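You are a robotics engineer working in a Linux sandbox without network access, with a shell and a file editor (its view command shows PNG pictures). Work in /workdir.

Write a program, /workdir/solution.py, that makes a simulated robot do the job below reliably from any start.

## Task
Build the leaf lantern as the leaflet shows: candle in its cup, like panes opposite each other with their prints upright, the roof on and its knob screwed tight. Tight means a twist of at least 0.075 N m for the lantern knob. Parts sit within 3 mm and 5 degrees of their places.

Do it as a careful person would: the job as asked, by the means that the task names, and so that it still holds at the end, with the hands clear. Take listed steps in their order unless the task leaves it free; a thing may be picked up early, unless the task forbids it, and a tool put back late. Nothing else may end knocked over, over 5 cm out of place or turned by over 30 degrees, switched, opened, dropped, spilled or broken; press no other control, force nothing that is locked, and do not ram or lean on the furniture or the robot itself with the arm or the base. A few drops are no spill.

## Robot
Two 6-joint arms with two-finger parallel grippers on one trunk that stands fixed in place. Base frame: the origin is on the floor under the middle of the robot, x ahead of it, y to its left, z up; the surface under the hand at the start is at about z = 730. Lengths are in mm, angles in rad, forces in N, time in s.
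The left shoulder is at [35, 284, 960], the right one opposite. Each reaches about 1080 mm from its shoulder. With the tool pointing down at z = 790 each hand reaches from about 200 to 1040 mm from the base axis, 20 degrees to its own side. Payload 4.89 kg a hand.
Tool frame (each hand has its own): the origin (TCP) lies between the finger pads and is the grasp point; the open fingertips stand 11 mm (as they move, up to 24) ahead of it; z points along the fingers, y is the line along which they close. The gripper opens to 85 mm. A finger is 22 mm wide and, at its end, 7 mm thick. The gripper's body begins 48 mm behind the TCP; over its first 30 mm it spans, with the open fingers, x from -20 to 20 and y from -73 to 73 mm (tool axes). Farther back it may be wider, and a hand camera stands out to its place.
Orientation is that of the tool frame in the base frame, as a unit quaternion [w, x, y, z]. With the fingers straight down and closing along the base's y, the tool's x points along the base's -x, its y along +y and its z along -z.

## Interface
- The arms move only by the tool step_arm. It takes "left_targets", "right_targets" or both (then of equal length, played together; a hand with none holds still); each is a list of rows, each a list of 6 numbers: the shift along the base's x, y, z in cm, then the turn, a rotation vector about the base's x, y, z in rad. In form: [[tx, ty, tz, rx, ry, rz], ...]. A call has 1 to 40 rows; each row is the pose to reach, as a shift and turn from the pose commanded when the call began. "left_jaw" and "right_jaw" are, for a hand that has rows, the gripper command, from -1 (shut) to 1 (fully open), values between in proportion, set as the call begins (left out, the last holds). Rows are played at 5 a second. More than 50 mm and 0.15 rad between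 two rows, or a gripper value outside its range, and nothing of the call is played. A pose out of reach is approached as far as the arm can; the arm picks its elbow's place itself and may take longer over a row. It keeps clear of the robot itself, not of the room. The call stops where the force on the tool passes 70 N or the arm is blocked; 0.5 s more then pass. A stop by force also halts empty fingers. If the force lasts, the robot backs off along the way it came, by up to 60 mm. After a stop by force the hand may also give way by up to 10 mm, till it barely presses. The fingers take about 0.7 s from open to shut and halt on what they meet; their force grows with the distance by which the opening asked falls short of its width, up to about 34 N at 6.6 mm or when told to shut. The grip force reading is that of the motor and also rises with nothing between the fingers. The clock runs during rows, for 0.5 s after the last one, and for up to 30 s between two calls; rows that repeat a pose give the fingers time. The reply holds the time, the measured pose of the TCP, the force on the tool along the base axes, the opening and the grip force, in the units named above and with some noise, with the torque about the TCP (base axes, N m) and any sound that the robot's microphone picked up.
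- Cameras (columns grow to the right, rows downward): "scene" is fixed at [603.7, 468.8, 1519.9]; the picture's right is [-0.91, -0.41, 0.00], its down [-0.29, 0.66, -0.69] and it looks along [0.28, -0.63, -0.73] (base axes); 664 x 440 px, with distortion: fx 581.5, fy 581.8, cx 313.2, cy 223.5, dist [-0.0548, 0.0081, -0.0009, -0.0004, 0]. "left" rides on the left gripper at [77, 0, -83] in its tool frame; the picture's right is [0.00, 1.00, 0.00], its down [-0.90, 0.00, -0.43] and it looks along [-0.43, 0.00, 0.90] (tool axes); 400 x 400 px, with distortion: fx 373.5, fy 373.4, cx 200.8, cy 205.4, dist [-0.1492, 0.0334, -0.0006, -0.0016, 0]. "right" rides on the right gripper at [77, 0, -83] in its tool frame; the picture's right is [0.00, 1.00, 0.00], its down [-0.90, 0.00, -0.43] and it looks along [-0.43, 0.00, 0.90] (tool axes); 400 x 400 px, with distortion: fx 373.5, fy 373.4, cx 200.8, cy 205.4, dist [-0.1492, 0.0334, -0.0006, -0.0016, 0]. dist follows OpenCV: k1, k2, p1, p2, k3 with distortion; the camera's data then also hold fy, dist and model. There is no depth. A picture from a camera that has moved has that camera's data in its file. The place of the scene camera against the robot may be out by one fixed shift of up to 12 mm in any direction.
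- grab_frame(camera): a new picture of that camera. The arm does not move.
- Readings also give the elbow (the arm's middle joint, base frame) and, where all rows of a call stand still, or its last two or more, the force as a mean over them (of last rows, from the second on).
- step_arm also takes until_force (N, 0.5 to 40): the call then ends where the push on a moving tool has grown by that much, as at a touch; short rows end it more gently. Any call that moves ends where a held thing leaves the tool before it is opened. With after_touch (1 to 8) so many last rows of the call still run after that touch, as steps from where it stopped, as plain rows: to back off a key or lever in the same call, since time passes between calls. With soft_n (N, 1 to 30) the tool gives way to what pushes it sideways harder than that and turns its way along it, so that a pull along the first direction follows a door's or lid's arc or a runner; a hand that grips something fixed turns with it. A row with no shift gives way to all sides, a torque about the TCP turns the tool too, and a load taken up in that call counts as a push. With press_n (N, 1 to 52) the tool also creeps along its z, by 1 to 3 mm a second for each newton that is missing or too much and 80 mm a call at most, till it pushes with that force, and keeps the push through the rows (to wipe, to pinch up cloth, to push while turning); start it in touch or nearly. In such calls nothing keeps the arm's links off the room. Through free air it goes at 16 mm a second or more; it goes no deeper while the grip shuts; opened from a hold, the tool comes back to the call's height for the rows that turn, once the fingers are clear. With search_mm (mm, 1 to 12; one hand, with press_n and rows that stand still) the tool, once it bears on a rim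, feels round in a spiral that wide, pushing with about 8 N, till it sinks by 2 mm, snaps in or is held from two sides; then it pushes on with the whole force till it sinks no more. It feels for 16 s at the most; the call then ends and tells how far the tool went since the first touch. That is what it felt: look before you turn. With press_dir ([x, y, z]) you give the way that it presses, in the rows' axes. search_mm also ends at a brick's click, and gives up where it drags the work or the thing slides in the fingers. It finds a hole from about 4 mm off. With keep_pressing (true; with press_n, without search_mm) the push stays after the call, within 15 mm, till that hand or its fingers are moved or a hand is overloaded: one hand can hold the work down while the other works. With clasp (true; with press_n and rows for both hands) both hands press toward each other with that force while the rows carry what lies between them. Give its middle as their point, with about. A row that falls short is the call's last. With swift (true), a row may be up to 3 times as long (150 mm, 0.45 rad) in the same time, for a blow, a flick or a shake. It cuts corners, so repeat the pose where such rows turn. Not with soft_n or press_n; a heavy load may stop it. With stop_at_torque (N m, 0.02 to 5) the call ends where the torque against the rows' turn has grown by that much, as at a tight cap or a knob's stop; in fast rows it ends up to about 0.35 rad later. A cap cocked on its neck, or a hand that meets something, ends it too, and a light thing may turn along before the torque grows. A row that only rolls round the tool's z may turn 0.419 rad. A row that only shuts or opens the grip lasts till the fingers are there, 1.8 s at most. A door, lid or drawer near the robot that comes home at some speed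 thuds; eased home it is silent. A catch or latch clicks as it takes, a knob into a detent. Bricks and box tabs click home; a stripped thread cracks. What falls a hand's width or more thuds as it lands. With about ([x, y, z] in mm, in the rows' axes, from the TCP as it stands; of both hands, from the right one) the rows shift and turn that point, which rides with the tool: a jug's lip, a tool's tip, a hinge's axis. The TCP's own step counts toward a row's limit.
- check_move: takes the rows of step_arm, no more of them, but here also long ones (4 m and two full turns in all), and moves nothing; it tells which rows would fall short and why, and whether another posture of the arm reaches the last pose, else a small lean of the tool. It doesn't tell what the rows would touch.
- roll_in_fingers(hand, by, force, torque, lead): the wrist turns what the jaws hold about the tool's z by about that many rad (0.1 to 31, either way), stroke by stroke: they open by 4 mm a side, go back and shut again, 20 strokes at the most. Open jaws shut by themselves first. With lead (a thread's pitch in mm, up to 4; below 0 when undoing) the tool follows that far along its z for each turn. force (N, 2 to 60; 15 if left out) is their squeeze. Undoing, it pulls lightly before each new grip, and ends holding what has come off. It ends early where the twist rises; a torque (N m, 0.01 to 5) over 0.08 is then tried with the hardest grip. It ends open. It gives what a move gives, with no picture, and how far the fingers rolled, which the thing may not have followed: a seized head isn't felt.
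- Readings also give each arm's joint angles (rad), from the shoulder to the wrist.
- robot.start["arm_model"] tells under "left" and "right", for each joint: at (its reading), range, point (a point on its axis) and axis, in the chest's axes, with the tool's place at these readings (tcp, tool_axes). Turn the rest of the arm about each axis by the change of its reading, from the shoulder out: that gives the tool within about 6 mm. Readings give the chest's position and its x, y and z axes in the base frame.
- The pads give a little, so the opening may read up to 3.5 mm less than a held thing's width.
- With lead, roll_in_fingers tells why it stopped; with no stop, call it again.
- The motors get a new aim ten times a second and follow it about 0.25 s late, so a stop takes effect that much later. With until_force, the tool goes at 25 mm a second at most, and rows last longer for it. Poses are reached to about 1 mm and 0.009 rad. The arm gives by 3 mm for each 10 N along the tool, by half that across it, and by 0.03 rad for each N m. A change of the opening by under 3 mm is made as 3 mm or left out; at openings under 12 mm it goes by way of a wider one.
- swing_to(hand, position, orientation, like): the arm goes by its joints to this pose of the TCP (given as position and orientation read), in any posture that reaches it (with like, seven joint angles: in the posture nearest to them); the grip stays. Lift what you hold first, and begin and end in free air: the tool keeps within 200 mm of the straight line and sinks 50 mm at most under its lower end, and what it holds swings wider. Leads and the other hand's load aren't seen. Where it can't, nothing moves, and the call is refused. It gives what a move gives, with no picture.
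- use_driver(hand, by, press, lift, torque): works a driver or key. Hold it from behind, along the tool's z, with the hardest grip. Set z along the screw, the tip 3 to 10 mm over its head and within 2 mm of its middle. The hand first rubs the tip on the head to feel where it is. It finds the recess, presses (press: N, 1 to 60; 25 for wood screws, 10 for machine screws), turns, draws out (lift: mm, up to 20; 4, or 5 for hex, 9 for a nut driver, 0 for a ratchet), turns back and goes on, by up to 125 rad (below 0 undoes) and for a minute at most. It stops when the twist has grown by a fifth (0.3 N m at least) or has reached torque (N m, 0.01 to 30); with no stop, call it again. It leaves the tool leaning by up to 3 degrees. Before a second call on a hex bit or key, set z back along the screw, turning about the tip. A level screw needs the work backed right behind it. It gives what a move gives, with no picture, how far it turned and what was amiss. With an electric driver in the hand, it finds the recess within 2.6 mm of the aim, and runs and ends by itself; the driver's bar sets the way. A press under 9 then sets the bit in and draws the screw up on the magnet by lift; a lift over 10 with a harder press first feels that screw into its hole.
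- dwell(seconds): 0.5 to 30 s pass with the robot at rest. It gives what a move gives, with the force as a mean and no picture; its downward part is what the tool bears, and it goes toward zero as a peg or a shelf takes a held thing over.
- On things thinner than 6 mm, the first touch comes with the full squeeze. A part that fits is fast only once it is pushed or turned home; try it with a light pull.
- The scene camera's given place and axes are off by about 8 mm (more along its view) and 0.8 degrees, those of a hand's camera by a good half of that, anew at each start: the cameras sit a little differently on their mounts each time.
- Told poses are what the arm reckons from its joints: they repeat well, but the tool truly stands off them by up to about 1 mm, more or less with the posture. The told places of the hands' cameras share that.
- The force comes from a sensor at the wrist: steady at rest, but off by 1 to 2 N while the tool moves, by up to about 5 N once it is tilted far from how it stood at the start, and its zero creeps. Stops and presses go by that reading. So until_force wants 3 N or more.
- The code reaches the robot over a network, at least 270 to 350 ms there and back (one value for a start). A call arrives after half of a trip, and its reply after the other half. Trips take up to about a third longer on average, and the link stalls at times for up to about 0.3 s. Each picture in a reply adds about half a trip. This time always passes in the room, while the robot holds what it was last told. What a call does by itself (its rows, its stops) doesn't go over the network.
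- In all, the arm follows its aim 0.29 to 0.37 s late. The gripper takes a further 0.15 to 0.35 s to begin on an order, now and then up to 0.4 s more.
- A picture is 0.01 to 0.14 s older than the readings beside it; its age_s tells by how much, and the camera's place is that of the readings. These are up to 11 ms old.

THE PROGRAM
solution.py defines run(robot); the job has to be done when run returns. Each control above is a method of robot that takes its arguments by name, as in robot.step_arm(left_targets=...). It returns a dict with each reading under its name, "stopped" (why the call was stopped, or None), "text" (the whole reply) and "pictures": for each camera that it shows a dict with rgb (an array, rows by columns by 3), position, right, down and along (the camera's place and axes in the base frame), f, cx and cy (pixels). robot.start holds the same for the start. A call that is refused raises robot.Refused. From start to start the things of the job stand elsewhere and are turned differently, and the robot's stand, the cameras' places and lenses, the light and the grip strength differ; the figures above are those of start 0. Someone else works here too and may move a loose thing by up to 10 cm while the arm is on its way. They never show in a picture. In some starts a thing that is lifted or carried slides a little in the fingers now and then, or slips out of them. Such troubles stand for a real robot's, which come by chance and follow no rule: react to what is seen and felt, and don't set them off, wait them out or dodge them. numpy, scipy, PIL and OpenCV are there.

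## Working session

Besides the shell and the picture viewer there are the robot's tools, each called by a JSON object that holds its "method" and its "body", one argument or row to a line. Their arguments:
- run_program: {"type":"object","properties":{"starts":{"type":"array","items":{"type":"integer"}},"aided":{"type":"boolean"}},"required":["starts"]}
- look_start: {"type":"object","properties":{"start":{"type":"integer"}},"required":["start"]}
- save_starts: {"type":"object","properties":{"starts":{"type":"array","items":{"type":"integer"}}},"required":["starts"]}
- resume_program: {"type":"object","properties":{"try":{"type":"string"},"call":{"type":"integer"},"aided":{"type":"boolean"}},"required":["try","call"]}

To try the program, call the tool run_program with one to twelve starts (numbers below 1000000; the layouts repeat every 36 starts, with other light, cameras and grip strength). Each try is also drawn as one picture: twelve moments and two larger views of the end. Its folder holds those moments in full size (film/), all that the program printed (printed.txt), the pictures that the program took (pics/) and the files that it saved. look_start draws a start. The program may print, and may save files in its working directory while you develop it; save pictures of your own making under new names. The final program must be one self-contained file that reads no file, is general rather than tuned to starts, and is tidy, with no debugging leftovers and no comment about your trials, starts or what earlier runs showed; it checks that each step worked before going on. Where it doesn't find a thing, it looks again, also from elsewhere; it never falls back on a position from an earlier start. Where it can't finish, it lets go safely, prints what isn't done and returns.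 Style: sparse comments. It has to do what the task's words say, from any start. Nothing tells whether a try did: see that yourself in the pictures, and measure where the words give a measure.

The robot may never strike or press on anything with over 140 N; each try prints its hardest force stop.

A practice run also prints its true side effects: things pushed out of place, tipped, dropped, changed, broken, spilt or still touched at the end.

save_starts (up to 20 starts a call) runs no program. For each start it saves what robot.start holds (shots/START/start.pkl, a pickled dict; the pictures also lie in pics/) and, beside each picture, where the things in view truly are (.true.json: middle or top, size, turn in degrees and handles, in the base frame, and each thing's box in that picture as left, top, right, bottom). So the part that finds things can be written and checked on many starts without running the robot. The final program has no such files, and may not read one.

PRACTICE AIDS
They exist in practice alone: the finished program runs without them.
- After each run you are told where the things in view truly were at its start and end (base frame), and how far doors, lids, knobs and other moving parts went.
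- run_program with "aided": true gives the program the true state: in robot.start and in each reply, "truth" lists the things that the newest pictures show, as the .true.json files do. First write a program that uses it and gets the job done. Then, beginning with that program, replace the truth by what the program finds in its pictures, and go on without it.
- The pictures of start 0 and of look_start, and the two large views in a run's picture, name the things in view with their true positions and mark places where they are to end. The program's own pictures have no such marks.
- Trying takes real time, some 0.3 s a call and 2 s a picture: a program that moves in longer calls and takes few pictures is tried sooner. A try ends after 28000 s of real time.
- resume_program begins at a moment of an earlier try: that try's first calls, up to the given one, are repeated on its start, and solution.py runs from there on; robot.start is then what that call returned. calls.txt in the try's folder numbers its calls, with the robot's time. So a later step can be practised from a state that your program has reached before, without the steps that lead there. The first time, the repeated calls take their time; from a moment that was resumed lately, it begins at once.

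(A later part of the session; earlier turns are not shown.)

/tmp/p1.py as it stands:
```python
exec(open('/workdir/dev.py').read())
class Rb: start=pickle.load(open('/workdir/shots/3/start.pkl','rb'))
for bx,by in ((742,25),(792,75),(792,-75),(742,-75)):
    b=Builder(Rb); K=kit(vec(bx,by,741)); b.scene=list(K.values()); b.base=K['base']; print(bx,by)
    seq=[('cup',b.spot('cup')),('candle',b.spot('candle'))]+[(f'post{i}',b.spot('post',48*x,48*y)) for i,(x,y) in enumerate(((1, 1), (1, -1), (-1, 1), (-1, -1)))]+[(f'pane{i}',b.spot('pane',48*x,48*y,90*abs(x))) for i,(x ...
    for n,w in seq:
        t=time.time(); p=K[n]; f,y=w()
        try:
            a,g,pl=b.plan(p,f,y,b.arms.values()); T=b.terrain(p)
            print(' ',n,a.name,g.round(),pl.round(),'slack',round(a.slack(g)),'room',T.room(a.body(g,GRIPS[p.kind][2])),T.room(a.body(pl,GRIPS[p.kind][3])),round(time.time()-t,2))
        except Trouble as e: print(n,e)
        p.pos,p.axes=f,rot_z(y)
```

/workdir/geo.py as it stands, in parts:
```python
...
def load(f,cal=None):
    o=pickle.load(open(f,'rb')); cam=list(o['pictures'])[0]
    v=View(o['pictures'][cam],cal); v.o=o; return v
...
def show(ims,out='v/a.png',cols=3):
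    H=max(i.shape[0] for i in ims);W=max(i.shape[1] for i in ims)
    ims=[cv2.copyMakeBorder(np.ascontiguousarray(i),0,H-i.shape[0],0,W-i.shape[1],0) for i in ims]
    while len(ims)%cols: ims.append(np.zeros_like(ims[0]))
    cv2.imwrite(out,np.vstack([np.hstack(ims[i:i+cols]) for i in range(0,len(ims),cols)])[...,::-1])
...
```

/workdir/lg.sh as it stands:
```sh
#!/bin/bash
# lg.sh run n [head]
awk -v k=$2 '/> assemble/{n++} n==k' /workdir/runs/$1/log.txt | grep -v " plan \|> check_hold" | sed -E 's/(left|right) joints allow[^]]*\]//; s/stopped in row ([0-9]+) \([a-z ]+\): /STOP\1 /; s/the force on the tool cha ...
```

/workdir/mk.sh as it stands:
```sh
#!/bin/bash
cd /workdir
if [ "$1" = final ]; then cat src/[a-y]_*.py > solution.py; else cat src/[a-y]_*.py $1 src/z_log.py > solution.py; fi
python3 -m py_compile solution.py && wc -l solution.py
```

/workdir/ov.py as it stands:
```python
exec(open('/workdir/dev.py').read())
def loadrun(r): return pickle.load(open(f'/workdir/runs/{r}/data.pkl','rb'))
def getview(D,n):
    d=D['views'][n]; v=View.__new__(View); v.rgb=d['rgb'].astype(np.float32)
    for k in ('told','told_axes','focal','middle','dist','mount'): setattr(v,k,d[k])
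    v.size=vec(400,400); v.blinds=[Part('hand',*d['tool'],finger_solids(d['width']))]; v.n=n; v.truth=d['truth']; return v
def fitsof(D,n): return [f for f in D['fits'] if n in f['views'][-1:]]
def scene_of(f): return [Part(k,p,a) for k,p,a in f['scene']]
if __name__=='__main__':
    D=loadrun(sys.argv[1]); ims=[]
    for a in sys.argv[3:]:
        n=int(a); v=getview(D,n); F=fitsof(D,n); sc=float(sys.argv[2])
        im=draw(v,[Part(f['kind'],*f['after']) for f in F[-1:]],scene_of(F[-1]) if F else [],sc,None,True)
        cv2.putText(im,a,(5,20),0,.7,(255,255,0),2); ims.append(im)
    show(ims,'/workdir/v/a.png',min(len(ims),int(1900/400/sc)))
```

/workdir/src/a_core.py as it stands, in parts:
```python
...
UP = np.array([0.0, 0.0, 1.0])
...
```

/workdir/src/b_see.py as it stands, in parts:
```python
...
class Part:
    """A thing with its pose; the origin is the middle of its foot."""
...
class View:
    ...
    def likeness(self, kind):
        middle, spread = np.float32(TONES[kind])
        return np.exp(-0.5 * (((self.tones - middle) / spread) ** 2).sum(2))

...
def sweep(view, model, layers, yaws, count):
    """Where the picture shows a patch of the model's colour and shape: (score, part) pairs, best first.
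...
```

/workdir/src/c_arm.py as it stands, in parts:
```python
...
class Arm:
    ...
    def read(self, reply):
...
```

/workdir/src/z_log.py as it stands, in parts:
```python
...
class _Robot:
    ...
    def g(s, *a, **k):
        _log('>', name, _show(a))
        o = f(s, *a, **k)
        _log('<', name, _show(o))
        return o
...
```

```bash
cd /workdir && sed -i 's/GRIPS\[p.kind\]\[2\]/GRIPS[p.kind].take/; s/GRIPS\[p.kind\]\[3\]/GRIPS[p.kind].release/' /tmp/p1.py && python3 /tmp/p1.py | sed -E 's/ +/ /g' | sed -n '14,39p' | cut -c1-130; ./mk.sh
```

```text
792 75
 cup left [927. 154. 766. -60. 4.] [792. 76. 792. -60. 4.] slack 32 room 12 12 0.21
 candle left [925. 76. 785. -15. 12.] [790. 76. 818. -15. 12.] slack 43 room 12 12 0.2
 post0 left [802. -60. 840. 0. 4.] [840. 123. 848. 0. 4.] slack 49 room 12 12 0.13
 post1 right [ 802. -120. 839. 0. 0.] [840. 27. 847. 0. -0.] slack 117 room 12 12 0.13
 post2 right [862. -60. 840. 0. 4.] [744. 123. 848. 0. 4.] slack 55 room 12 12 0.13
 post3 right [ 862. -120. 839. 0. 0.] [744. 27. 847. 0. -0.] slack 62 room 12 12 0.15
 pane0 left [788. 260. 817. -90. 0.] [840. 75. 843. -90. -0.] slack 176 room 12 12 0.13
 pane3 left [952. 260. 818. -90. 4.] [744. 75. 844. -90. 4.] slack 18 room 12 12 0.13
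 pane1 left [840. 260. 817. -90. 0.] [792. 27. 843. 0. -0.] slack 125 room 12 12 0.15
 pane2 left [896. 260. 817. -90. 0.] [792. 123. 843. 0. -0.] slack 70 room 12 12 0.14
 roof right [ 902. -240. 801. 0. 0.] [792. 75. 911. 0. -0.] slack 62 room 12 12 0.13
 knob right [925. -1. 772. 75. 32.] [790. 67. 940. 75. 32.] slack 41 room 8 12 0.2
792 -75
 cup right [923. -1. 768. 45. 20.] [788. -79. 794. 45. 20.] slack 41 room 12 12 0.21
 candle right [925. -76. 785. 15. 12.] [790. -76. 818. 15. 12.] slack 43 room 12 12 0.2
 post0 right [ 802. -210. 839. 0. 0.] [840. -27. 847. 0. -0.] slack 147 room 12 12 0.13
 post1 right [ 802. -270. 839. 0. 0.] [ 840. -123. 847. 0. -0.] slack 161 room 12 12 0.13
 post2 right [ 862. -210. 839. 0. 0.] [744. -27. 847. 0. -0.] slack 89 room 12 12 0.16
 post3 right [ 862. -270. 839. 0. 0.] [ 744. -123. 847. 0. -0.] slack 102 room 12 12 0.16
 pane0 right [788. 109. 818. 90. 8.] [840. -76. 844. 90. 8.] slack 41 room 12 12 0.12
 pane3 left [952. 115. 819. -90. 32.] [744. -70. 845. -90. 32.] slack 15 room 12 12 0.12
 pane1 left [840. 111. 818. -90. 8.] [ 791. -123. 844. 0. 8.] slack 94 room 12 12 0.16
 pane2 left [896. 110. 817. -90. 0.] [792. -27. 843. 0. -0.] slack 29 room 12 12 0.12
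 roof right [ 902. -390. 801. 0. 0.] [792. -75. 911. 0. -0.] slack 81 room 12 12 0.13
 knob right [ 925. -143. 771. 15. 8.] [790. -75. 939. 15. 8.] slack 51 room 5 12 0.25
1121 solution.py
```

{"method": "run_program", "body": {
  "starts": [5,6,7,10,12,14,15,17],
  "aided": true
}}

```text
start 5: the program ran to its end; ended at 705 s after 245 calls; force stops 0; side effects: none; picture: runs/017_start5/film.png
truly, at the start (base frame, mm): lantern cup middle [877.0, 103.0, 751.0], turned -90.0 degrees; battery candle middle [877.0, 25.0, 772.0], turned -90.0 degrees; grooved post middle [752.0, -110.0, 796.0], turned -90.0 degrees; grooved post middle [752.0, -170.0, 796.0], turned -90.0 degrees; grooved post middle [812.0, -110.0, 796.0], turned -90.0 degrees; grooved post middle [812.0, -170.0, 796.0], turned -90.0 degrees; fern pane middle [738.0, 210.0, 785.0], turned -90.0 degrees; fern pane middle [902.0, 210.0, 785.0], turned -90.0 degrees; berry pane middle [790.0, 210.0, 785.0], turned -90.0 degrees; berry pane middle [846.0, 210.0, 785.0], turned -90.0 degrees; lantern roof middle [852.0, -290.0, 772.0], turned -90.0 degrees; lantern knob middle [877.0, -43.0, 755.0], turned -90.0 degrees; slate lantern base middle [742.0, 25.0, 757.0], turned -90.0 degrees; lantern board middle [812.0, 25.0, 744.0], turned -90.0 degrees
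truly, at the end (base frame, mm): lantern cup middle [742.0, 24.0, 777.0], turned -90.0 degrees; battery candle middle [742.0, 25.0, 805.0], turned -90.0 degrees; grooved post middle [790.0, -23.0, 804.0], turned -90.0 degrees; grooved post middle [790.0, 73.0, 804.0], turned -89.0 degrees; grooved post middle [694.0, 73.0, 804.0], turned -90.0 degrees; grooved post middle [694.0, -23.0, 804.0], turned -89.0 degrees; fern pane middle [694.0, 24.0, 811.0], turned -90.0 degrees; fern pane middle [790.0, 25.0, 811.0], turned -90.0 degrees; berry pane middle [742.0, -23.0, 811.0], turned 0.0 degrees; berry pane middle [742.0, 73.0, 811.0], turned 0.0 degrees; lantern roof middle [742.0, 25.0, 882.0], turned -90.0 degrees; lantern knob middle [742.0, 25.0, 917.0], turned -90.0 degrees; bud posy middle [752.0, 708.0, 806.0], turned -90.0 degrees

start 6: the program ran to its end; ended at 693 s after 246 calls; force stops 0; side effects: none; picture: runs/017_start6/film.png
truly, at the start (base frame, mm): lantern cup middle [877.0, 103.0, 751.0], turned -90.0 degrees; battery candle middle [877.0, 25.0, 772.0], turned -90.0 degrees; grooved post middle [752.0, -110.0, 796.0], turned -90.0 degrees; grooved post middle [752.0, -170.0, 796.0], turned -90.0 degrees; grooved post middle [812.0, -110.0, 796.0], turned -90.0 degrees; grooved post middle [812.0, -170.0, 796.0], turned -90.0 degrees; fern pane middle [738.0, 210.0, 785.0], turned -90.0 degrees; fern pane middle [902.0, 210.0, 785.0], turned -90.0 degrees; berry pane middle [790.0, 210.0, 785.0], turned -90.0 degrees; berry pane middle [846.0, 210.0, 785.0], turned -90.0 degrees; lantern roof middle [852.0, -290.0, 772.0], turned -90.0 degrees; lantern knob middle [877.0, -43.0, 755.0], turned -90.0 degrees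; slate lantern base middle [742.0, 25.0, 757.0], turned -90.0 degrees; bud posy middle [752.0, 708.0, 806.0], turned -90.0 degrees; lantern board middle [812.0, 25.0, 744.0], turned -90.0 degrees
truly, at the end (base frame, mm): lantern cup middle [742.0, 25.0, 777.0], turned -90.0 degrees; battery candle middle [742.0, 25.0, 805.0], turned -90.0 degrees; grooved post middle [790.0, 73.0, 804.0], turned -90.0 degrees; grooved post middle [790.0, -23.0, 804.0], turned -89.0 degrees; grooved post middle [694.0, 73.0, 804.0], turned -90.0 degrees; grooved post middle [694.0, -23.0, 804.0], turned -90.0 degrees; fern pane middle [694.0, 26.0, 811.0], turned -90.0 degrees; fern pane middle [790.0, 25.0, 811.0], turned -90.0 degrees; berry pane middle [743.0, -23.0, 811.0], turned 0.0 degrees; berry pane middle [742.0, 73.0, 811.0], turned 0.0 degrees; lantern roof middle [742.0, 25.0, 882.0], turned -89.0 degrees; lantern knob middle [742.0, 25.0, 917.0], turned -89.0 degrees; bud posy middle [752.0, 708.0, 806.0], turned -90.0 degrees

start 7: the program ran to its end; ended at 713 s after 244 calls; force stops 0; side effects: none; picture: runs/017_start7/film.png
truly, at the start (base frame, mm): lantern cup middle [877.0, 103.0, 751.0], turned -90.0 degrees; battery candle middle [877.0, 25.0, 772.0], turned -90.0 degrees; grooved post middle [752.0, -110.0, 796.0], turned -90.0 degrees; grooved post middle [752.0, -170.0, 796.0], turned -90.0 degrees; grooved post middle [812.0, -110.0, 796.0], turned -90.0 degrees; grooved post middle [812.0, -170.0, 796.0], turned -90.0 degrees; fern pane middle [738.0, 210.0, 785.0], turned -90.0 degrees; fern pane middle [902.0, 210.0, 785.0], turned -90.0 degrees; berry pane middle [790.0, 210.0, 785.0], turned -90.0 degrees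; berry pane middle [846.0, 210.0, 785.0], turned -90.0 degrees; lantern roof middle [852.0, -290.0, 772.0], turned -90.0 degrees; lantern knob middle [877.0, -43.0, 755.0], turned -90.0 degrees; slate lantern base middle [742.0, 25.0, 757.0], turned -90.0 degrees; lantern board middle [812.0, 25.0, 744.0], turned -90.0 degrees
truly, at the end (base frame, mm): lantern cup middle [742.0, 25.0, 777.0], turned -90.0 degrees; battery candle middle [742.0, 25.0, 805.0], turned -90.0 degrees; grooved post middle [790.0, -23.0, 804.0], turned -90.0 degrees; grooved post middle [790.0, 73.0, 804.0], turned -91.0 degrees; grooved post middle [694.0, -23.0, 804.0], turned -90.0 degrees; grooved post middle [694.0, 73.0, 804.0], turned -90.0 degrees; fern pane middle [694.0, 25.0, 811.0], turned -90.0 degrees; fern pane middle [790.0, 26.0, 811.0], turned -90.0 degrees; berry pane middle [741.0, -23.0, 811.0], turned 0.0 degrees; berry pane middle [743.0, 73.0, 811.0], turned 0.0 degrees; lantern roof middle [742.0, 25.0, 882.0], turned -91.0 degrees; lantern knob middle [742.0, 25.0, 917.0], turned -90.0 degrees

start 10: the program ran to its end; ended at 704 s after 240 calls; force stops 0; side effects: none; picture: runs/017_start10/film.png
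truly, at the start (base frame, mm): lantern cup middle [877.0, 53.0, 751.0], turned -90.0 degrees; battery candle middle [877.0, -25.0, 772.0], turned -90.0 degrees; grooved post middle [752.0, -160.0, 796.0], turned -90.0 degrees; grooved post middle [752.0, -220.0, 796.0], turned -90.0 degrees; grooved post middle [812.0, -160.0, 796.0], turned -90.0 degrees; grooved post middle [812.0, -220.0, 796.0], turned -90.0 degrees; fern pane middle [738.0, 160.0, 785.0], turned -90.0 degrees; fern pane middle [902.0, 160.0, 785.0], turned -90.0 degrees; berry pane middle [790.0, 160.0, 785.0], turned -90.0 degrees; berry pane middle [846.0, 160.0, 785.0], turned -90.0 degrees; lantern roof middle [852.0, -340.0, 772.0], turned -90.0 degrees; lantern knob middle [877.0, -93.0, 755.0], turned -90.0 degrees; slate lantern base middle [742.0, -25.0, 757.0], turned -90.0 degrees; lantern board middle [812.0, -25.0, 744.0], turned -90.0 degrees
truly, at the end (base frame, mm): lantern cup middle [742.0, -25.0, 777.0], turned -90.0 degrees; battery candle middle [743.0, -25.0, 805.0], turned -90.0 degrees; grooved post middle [790.0, 23.0, 804.0], turned -90.0 degrees; grooved post middle [790.0, -73.0, 804.0], turned -90.0 degrees; grooved post middle [694.0, -73.0, 804.0], turned -90.0 degrees; grooved post middle [694.0, 23.0, 804.0], turned -89.0 degrees; fern pane middle [694.0, -25.0, 811.0], turned -90.0 degrees; fern pane middle [790.0, -25.0, 811.0], turned -91.0 degrees; berry pane middle [742.0, -73.0, 811.0], turned 0.0 degrees; berry pane middle [742.0, 23.0, 811.0], turned 0.0 degrees; lantern roof middle [742.0, -25.0, 882.0], turned -90.0 degrees; lantern knob middle [742.0, -25.0, 917.0], turned -87.0 degrees; bud posy middle [752.0, 658.0, 806.0], turned -90.0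 degrees; heather posy middle [752.0, 713.0, 806.0], turned -90.0 degrees

start 12: the program ran to its end; ended at 286 s after 127 calls; force stops 0; side effects: none; picture: runs/017_start12/film.png
truly, at the start (base frame, mm): lantern cup middle [877.0, 103.0, 751.0], turned -90.0 degrees; battery candle middle [877.0, 25.0, 772.0], turned -90.0 degrees; grooved post middle [752.0, -110.0, 796.0], turned -90.0 degrees; grooved post middle [752.0, -170.0, 796.0], turned -90.0 degrees; grooved post middle [812.0, -110.0, 796.0], turned -90.0 degrees; grooved post middle [812.0, -170.0, 796.0], turned -90.0 degrees; fern pane middle [738.0, 210.0, 785.0], turned -90.0 degrees; fern pane middle [902.0, 210.0, 785.0], turned -90.0 degrees; berry pane middle [790.0, 210.0, 785.0], turned -90.0 degrees; berry pane middle [846.0, 210.0, 785.0], turned -90.0 degrees; lantern roof middle [852.0, -290.0, 772.0], turned -90.0 degrees; lantern knob middle [877.0, -43.0, 755.0], turned -90.0 degrees; slate lantern base middle [742.0, 25.0, 757.0], turned -90.0 degrees
truly, at the end (base frame, mm): lantern cup middle [742.0, 25.0, 777.0], turned -120.0 degrees; battery candle middle [742.0, 25.0, 805.0], turned -134.0 degrees; grooved post middle [790.0, 73.0, 804.0], turned -89.0 degrees; grooved post middle [790.0, -23.0, 804.0], turned -90.0 degrees; grooved post middle [694.0, 73.0, 804.0], turned 0.0 degrees; grooved post middle [694.0, -23.0, 804.0], turned -90.0 degrees; fern pane middle [739.0, 210.0, 785.0], turned -90.0 degrees; fern pane middle [902.0, 210.0, 785.0], turned -90.0 degrees; berry pane middle [790.0, 210.0, 785.0], turned -90.0 degrees; berry pane middle [847.0, 205.0, 785.0], turned -90.0 degrees; lantern roof middle [852.0, -290.0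, 772.0], turned -90.0 degrees; lantern knob middle [877.0, -43.0, 755.0], turned -90.0 degrees; slate lantern base middle [742.0, 25.0, 757.0], turned -90.0 degrees; lantern board middle [812.0, 25.0, 744.0], turned -90.0 degrees; lantern leaflet middle [1093.0, 39.0, 863.0], turned -90.0 degrees
Not finished: no hand can get at the pane

start 14: the program ran to its end; ended at 718 s after 246 calls; force stops 0; side effects: none; picture: runs/017_start14/film.png
truly, at the start (base frame, mm): lantern cup middle [877.0, 153.0, 751.0], turned -90.0 degrees; battery candle middle [877.0, 75.0, 772.0], turned -90.0 degrees; grooved post middle [752.0, -60.0, 796.0], turned -90.0 degrees; grooved post middle [752.0, -120.0, 796.0], turned -90.0 degrees; grooved post middle [812.0, -60.0, 796.0], turned -90.0 degrees; grooved post middle [812.0, -120.0, 796.0], turned -90.0 degrees; fern pane middle [738.0, 260.0, 785.0], turned -90.0 degrees; fern pane middle [902.0, 260.0, 785.0], turned -90.0 degrees; berry pane middle [790.0, 260.0, 785.0], turned -90.0 degrees; berry pane middle [846.0, 260.0, 785.0], turned -90.0 degrees; lantern roof middle [852.0, -240.0, 772.0], turned -90.0 degrees; lantern knob middle [877.0, 7.0, 755.0], turned -90.0 degrees; slate lantern base middle [742.0, 75.0, 757.0], turned -90.0 degrees; lantern board middle [812.0, 75.0, 744.0], turned -90.0 degrees
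truly, at the end (base frame, mm): lantern cup middle [743.0, 75.0, 777.0], turned -90.0 degrees; battery candle middle [742.0, 75.0, 805.0], turned -90.0 degrees; grooved post middle [790.0, 27.0, 804.0], turned -90.0 degrees; grooved post middle [790.0, 123.0, 804.0], turned -89.0 degrees; grooved post middle [694.0, 123.0, 804.0], turned -90.0 degrees; grooved post middle [694.0, 27.0, 804.0], turned -90.0 degrees; fern pane middle [694.0, 74.0, 811.0], turned -90.0 degrees; fern pane middle [790.0, 75.0, 811.0], turned -90.0 degrees; berry pane middle [741.0, 27.0, 811.0], turned 0.0 degrees; berry pane middle [742.0, 123.0, 811.0], turned 0.0 degrees; lantern roof middle [742.0, 75.0, 882.0], turned -90.0 degrees; lantern knob middle [742.0, 75.0, 917.0], turned -100.0 degrees

start 15: the program ran to its end; ended at 683 s after 240 calls; force stops 0; side effects: none; picture: runs/017_start15/film.png
truly, at the start (base frame, mm): lantern cup middle [877.0, 53.0, 751.0], turned -90.0 degrees; battery candle middle [877.0, -25.0, 772.0], turned -90.0 degrees; grooved post middle [752.0, -160.0, 796.0], turned -90.0 degrees; grooved post middle [752.0, -220.0, 796.0], turned -90.0 degrees; grooved post middle [812.0, -160.0, 796.0], turned -90.0 degrees; grooved post middle [812.0, -220.0, 796.0], turned -90.0 degrees; fern pane middle [738.0, 160.0, 785.0], turned -90.0 degrees; fern pane middle [902.0, 160.0, 785.0], turned -90.0 degrees; berry pane middle [790.0, 160.0, 785.0], turned -90.0 degrees; berry pane middle [846.0, 160.0, 785.0], turned -90.0 degrees; lantern roof middle [852.0, -340.0, 772.0], turned -90.0 degrees; lantern knob middle [877.0, -93.0, 755.0], turned -90.0 degrees; slate lantern base middle [742.0, -25.0, 757.0], turned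 -90.0 degrees
truly, at the end (base frame, mm): lantern cup middle [742.0, -25.0, 777.0], turned -90.0 degrees; battery candle middle [742.0, -25.0, 805.0], turned -90.0 degrees; grooved post middle [790.0, 23.0, 804.0], turned -89.0 degrees; grooved post middle [790.0, -73.0, 804.0], turned -90.0 degrees; grooved post middle [694.0, 23.0, 804.0], turned -89.0 degrees; grooved post middle [694.0, -73.0, 804.0], turned -90.0 degrees; fern pane middle [694.0, -25.0, 811.0], turned -90.0 degrees; fern pane middle [790.0, -24.0, 811.0], turned -89.0 degrees; berry pane middle [742.0, -73.0, 811.0], turned 0.0 degrees; berry pane middle [741.0, 23.0, 811.0], turned 0.0 degrees; lantern roof middle [742.0, -25.0, 882.0], turned -89.0 degrees; lantern knob middle [742.0, -25.0, 917.0], turned -88.0 degrees; bud posy middle [752.0, 658.0, 806.0], turned -90.0 degrees; heather posy middle [752.0, 713.0, 806.0], turned -90.0 degrees

start 17: the program ran to its end; ended at 287 s after 126 calls; force stops 0; side effects: none; picture: runs/017_start17/film.png
truly, at the start (base frame, mm): lantern cup middle [877.0, 103.0, 751.0], turned -90.0 degrees; battery candle middle [877.0, 25.0, 772.0], turned -90.0 degrees; grooved post middle [752.0, -110.0, 796.0], turned -90.0 degrees; grooved post middle [752.0, -170.0, 796.0], turned -90.0 degrees; grooved post middle [812.0, -110.0, 796.0], turned -90.0 degrees; grooved post middle [812.0, -170.0, 796.0], turned -90.0 degrees; fern pane middle [738.0, 210.0, 785.0], turned -90.0 degrees; fern pane middle [902.0, 210.0, 785.0], turned -90.0 degrees; berry pane middle [790.0, 210.0, 785.0], turned -90.0 degrees; berry pane middle [846.0, 210.0, 785.0], turned -90.0 degrees; lantern roof middle [852.0, -290.0, 772.0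], turned -90.0 degrees; lantern knob middle [877.0, -43.0, 755.0], turned -90.0 degrees; slate lantern base middle [742.0, 25.0, 757.0], turned -90.0 degrees; lantern board middle [812.0, 25.0, 744.0], turned -90.0 degrees
truly, at the end (base frame, mm): lantern cup middle [742.0, 25.0, 777.0], turned -105.0 degrees; battery candle middle [743.0, 25.0, 805.0], turned -135.0 degrees; grooved post middle [790.0, 73.0, 804.0], turned -90.0 degrees; grooved post middle [790.0, -23.0, 804.0], turned -90.0 degrees; grooved post middle [694.0, -23.0, 804.0], turned -90.0 degrees; grooved post middle [694.0, 73.0, 804.0], turned 0.0 degrees; fern pane middle [739.0, 210.0, 785.0], turned -90.0 degrees; fern pane middle [902.0, 210.0, 785.0], turned -90.0 degrees; berry pane middle [790.0, 210.0, 785.0], turned -90.0 degrees; berry pane middle [849.0, 202.0, 785.0], turned -90.0 degrees; lantern roof middle [852.0, -290.0, 772.0], turned -90.0 degrees; lantern knob middle [877.0, -43.0, 755.0], turned -90.0 degrees; slate lantern base middle [742.0, 25.0, 757.0], turned -90.0 degrees; lantern board middle [812.0, 25.0, 744.0], turned -90.0 degrees; lantern leaflet middle [1093.0, 39.0, 863.0], turned -90.0 degrees; bud posy middle [752.0, 708.0, 806.0], turned -90.0 degrees
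Not finished: no hand can get at the pane
```

```bash
cd /workdir && ./st.py 017
```

```text
017_start10 steps 12 ['#240', 't704'] 
017_start12 steps 7 ['#126', 't286'] ['Not finished: no hand can get at the pane']
017_start14 steps 12 ['#246', 't717'] 
017_start15 steps 12 ['#240', 't683'] 
     4:post #86 grooved post off [0.2, -1.8, 0.1] tilt 0 mine 0.2 yaw 0.3
     5:post hold 0.99 1.55
     12:knob #216 lantern knob off [-2.1, 0.1, 0.6] tilt 0 mine 0.2 yaw 0.4
     12:knob #218 lantern knob off [-2.2, 0.1, 0.9] tilt 0 mine 0.2 yaw -0.2
     12:knob #220 lantern knob off [-2.2, 0.2, 0.8] tilt 0 mine 0.2 yaw -0.1
017_start17 steps 7 ['#125', 't286'] ['Not finished: no hand can get at the pane']
017_start5 steps 12 ['#245', 't705'] 
     10:pane hold 0.85 4.08
017_start6 steps 12 ['#246', 't693'] 
     3:post #71 grooved post off [1.3, 1.8, 0.2] tilt 0 mine 0.1 yaw -0.4
     3:post #73 grooved post off [1.2, 2.0, 0.4] tilt 0 mine 0.1 yaw 0.3
     3:post #75 grooved post off [1.5, 1.9, 0.6] tilt 0 mine 0.1 yaw 0.3
     4:post #89 grooved post off [0.1, 1.9, -0.3] tilt 0 mine 0.2 yaw -0.5
     4:post #91 grooved post off [0.7, 1.9, -0.3] tilt 0 mine 0.2 yaw -0.5
     9:pane #173 berry pane off [1.0, 2.2, 0.4] tilt 0 mine 0.2 yaw -0.3
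     9:pane #175 berry pane off [1.0, 2.2, -0.2] tilt 0 mine 0.2 yaw -0.2
     10:pane hold 0.91 3.47
     11:roof #208 lantern roof off [0.9, 2.0, -0.3] tilt 0 mine 0.2 yaw -0.4
     11:roof #210 lantern roof off [0.8, 2.0, 0.0] tilt 0 mine 0.2 yaw -0.4
017_start7 steps 12 ['#244', 't713'] 
```

```bash
cd /workdir && for s in 12 17; do awk '/> find_kit/,/< find_kit/' runs/017_start$s/log.txt | grep "fit pane\|find_kit" | sed -E 's/moved.*yaw/yaw/' | cut -c1-200; ./lg.sh 017_start$s 7 12; done
```

```text
> find_kit []
    fit pane v [35] share 0.21 pos [966.24, 132.64, 740.77] yaw 15.5 lean [-0.0, 0.0]
    fit pane v [35] share 0.52 pos [941.45, 86.61, 740.77] yaw 87.5 lean [-0.0, 0.0]
    fit pane v [35] share 0.63 pos [711.54, 61.63, 740.77] yaw -0.2 lean [-0.0, 0.0]
    fit pane v [32] share 0.58 pos [791.36, 211.31, 740.77] yaw 86.8 lean [-0.0, -0.0]
    fit pane v [32] share 0.61 pos [848.73, 212.16, 740.77] yaw 84.9 lean [-0.0, -0.0]
< find_kit [['pane@[711.5, 61.6, 740.8]', 'pane@[941.4, 86.6, 740.8]'], ['pane@[848.7, 212.2, 740.8]', 'pane@[791.4, 211.3, 740.8]']]
> assemble ['pane@[711.5, 61.6, 740.8]', '.']
> pick ['pane@[711.5, 61.6, 740.8]', [790.15, 26.44, 766.77], 90.24]
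> find_kit []
    fit pane v [30] share 0.85 pos [739.27, 211.47, 741.1] yaw 90.6 lean [0.0, -0.0]
    fit pane v [30] share 0.68 pos [845.69, 211.37, 741.1] yaw 90.0 lean [-0.0, -0.0]
    fit pane v [30] share 0.88 pos [789.55, 211.2, 741.1] yaw 89.4 lean [-0.0, 0.0]
    fit pane v [33] share 0.56 pos [713.22, 61.22, 741.1] yaw -0.3 lean [-0.0, -0.0]
< find_kit [['pane@[713.2, 61.2, 741.1]', 'pane@[739.3, 211.5, 741.1]'], ['pane@[789.5, 211.2, 741.1]', 'pane@[845.7, 211.4, 741.1]']]
> assemble ['pane@[713.2, 61.2, 741.1]', '.']
> pick ['pane@[713.2, 61.2, 741.1]', [790.43, 25.99, 767.1], 90.01]
```

View /workdir/runs/017_start17/film.png

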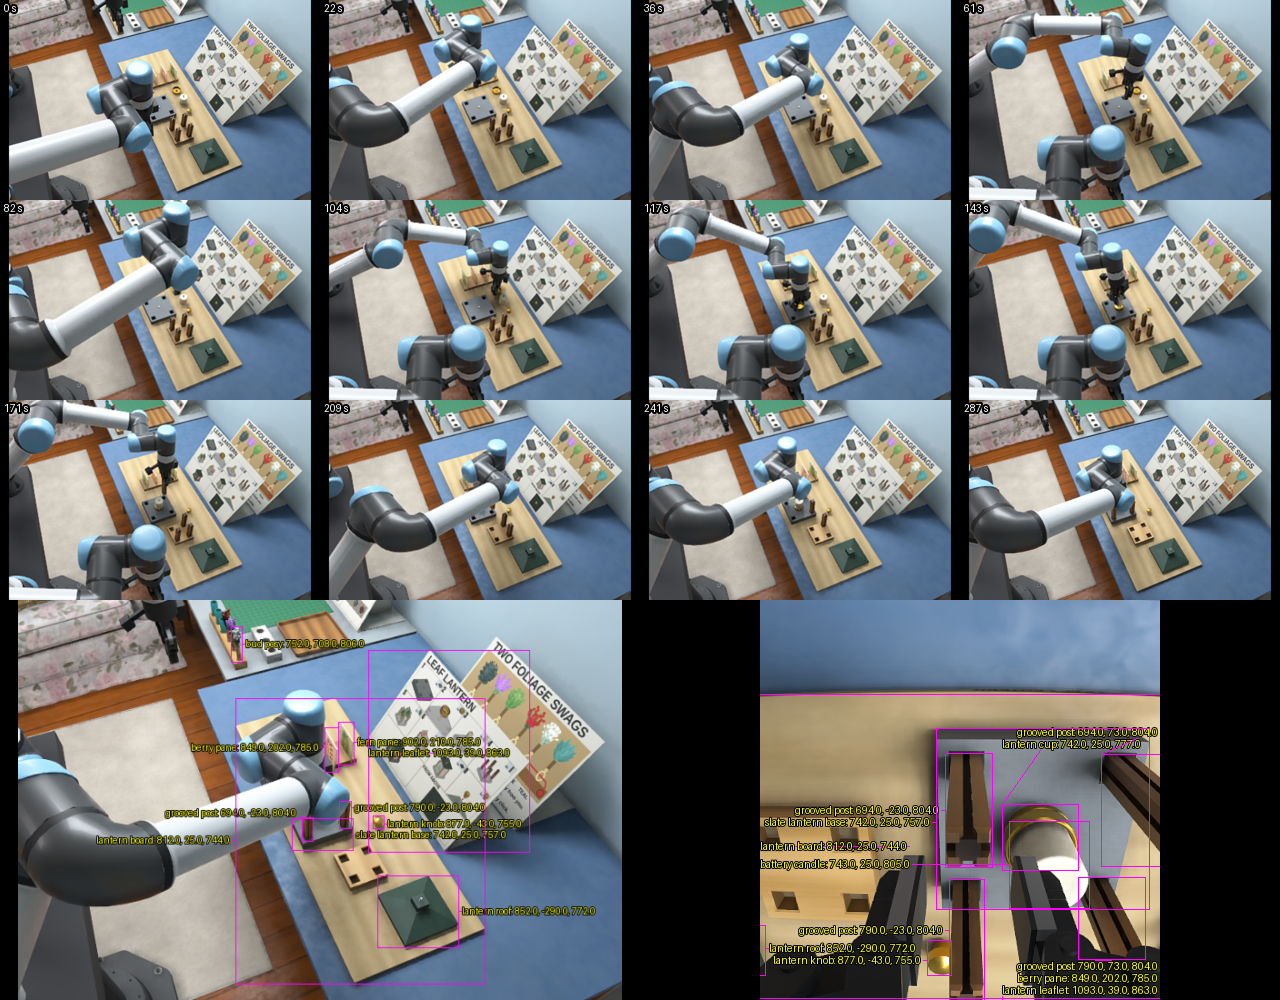

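```bash
cd /workdir && cat > /tmp/s1.py <<'E'
exec(open('/workdir/ov.py').read().split("if __name__")[0])
ims=[]
for r,ns in (('017_start12',(32,35)),('017_start17',(30,33))):
    D=loadrun(r)
    for n in ns[:1]:
        v=getview(D,n); ims.append(cv2.resize(v.rgb.astype(np.uint8),None,fx=1.2,fy=1.2))
        ims.append(cv2.resize(np.uint8(np.dstack([v.likeness('pane')]*3)*255),None,fx=1.2,fy=1.2))
        print([(round(float(s),2),p.pos[:2].round().tolist(),round(p.yaw)) for s,p in sweep(v,Part('pane',741*UP),[741+87],np.arange(0,180,4),12)])
show(ims,'/workdir/v/a.png',4)
E
python3 /tmp/s1.py
```

```text
[(0.53, [789.0, 211.0], 88), (0.53, [844.0, 212.0], 88), (0.51, [739.0, 211.0], 92), (0.51, [904.0, 211.0], 88), (0.42, [870.0, 392.0], 0), (0.4, [654.0, 352.0], 88), (0.38, [829.0, 392.0], 0), (0.37, [697.0, 392.0], 0), (0.37, [786.0, 392.0], 0), (0.36, [756.0, 392.0], 0), (0.35, [957.0, -71.0], 136), (0.34, [723.0, 392.0], 0)]
[(0.83, [740.0, 211.0], 88), (0.76, [845.0, 211.0], 92), (0.74, [790.0, 211.0], 88), (0.61, [695.0, 393.0], 0), (0.59, [722.0, 393.0], 0), (0.59, [1133.0, 252.0], 4), (0.59, [904.0, 211.0], 88), (0.59, [752.0, 393.0], 0), (0.58, [779.0, 393.0], 0), (0.57, [1181.0, 253.0], 0), (0.56, [806.0, 393.0], 0), (0.53, [866.0, 393.0], 0)]
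```

View /workdir/v/a.png

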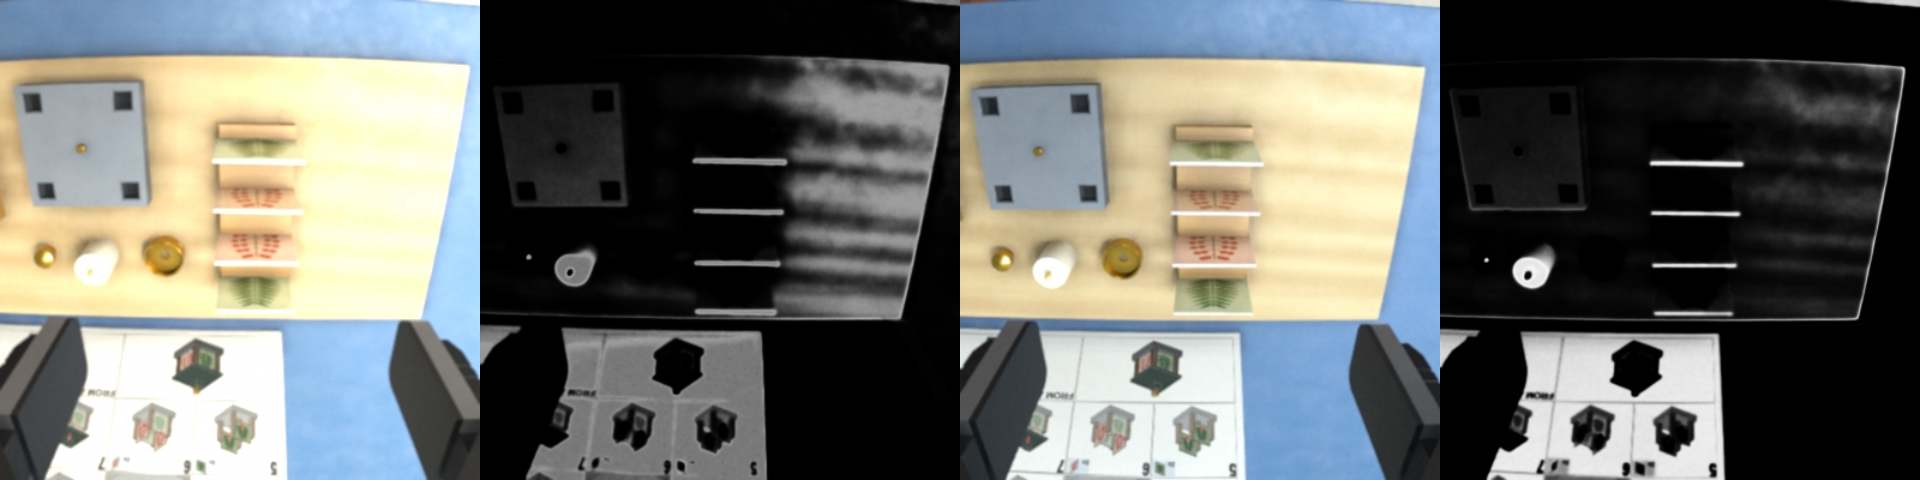

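```bash
cd /workdir && cat > /tmp/s2.py <<'E'
exec(open('/workdir/ov.py').read().split("if __name__")[0])
out=[]
for s in range(36):
    st=pickle.load(open(f'/workdir/shots/{s}/start.pkl','rb'))
    for h in ('left','right'):
        im=st['pictures'][h]['rgb'].astype(float); r,g,b=np.log(im+8).transpose(2,0,1)
        wood=(abs(b-g+0.33)<0.22)&(abs(r-g-0.1)<0.15)
        if wood.sum()>8000:
            w=im[wood&(g>=np.median(g[wood])-0.2)]; out.append((*np.median(w,0).astype(int),s,h[0]))
out.sort(key=lambda o:o[1]); print(len(out)); print([tuple(map(str,o)) and '%d,%d,%d s%d%s'%o for o in out[:6]+out[-8:]])
for r in sorted(glob.glob('/workdir/runs/01[67]*')):
    D=loadrun(r.split('/')[-1]); o=[]
    for h in ('left','right'):
        n=[n for n,d in D['views'].items() if d['hand']==h and d['tool'][0][2]>1130][-1]
        im=D['views'][n]['rgb'].astype(float); rr,g,b=np.log(im+8).transpose(2,0,1)
        wood=(abs(b-g+0.33)<0.22)&(abs(rr-g-0.1)<0.15); o.append(np.median(im[wood&(g>=np.median(g[wood])-0.2)],0))
    print(r[-7:],*o,end='; ')
E
python3 /tmp/s2.py
```

```text
71
['158,136,102 s2r', '162,137,100 s30r', '174,151,113 s4r', '176,151,111 s11r', '174,152,114 s24r', '171,154,117 s10r', '227,221,173 s3l', '242,221,173 s13l', '241,221,173 s25l', '240,222,175 s17l', '253,240,189 s15l', '254,243,180 s6l', '255,245,188 s8l', '255,255,212 s12l']
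_start1 [227. 201. 157.] [196. 171. 128.]; _start3 [223. 216. 171.] [195. 174. 133.]; start10 [224. 203. 158.] [180. 162. 125.]; start12 [255. 248. 188.] [206. 184. 139.]; start14 [216. 196. 152.] [182. 154. 114.]; start15 [229. 214. 170.] [184. 165. 126.]; start17 [240. 222. 175.] [168. 151. 116.]; _start5 [172. 149. 115.] [179. 157. 119.]; _start6 [248. 218. 163.] [203. 183. 138.]; _start7 [222. 197. 155.] [194. 173. 135.]; 
```

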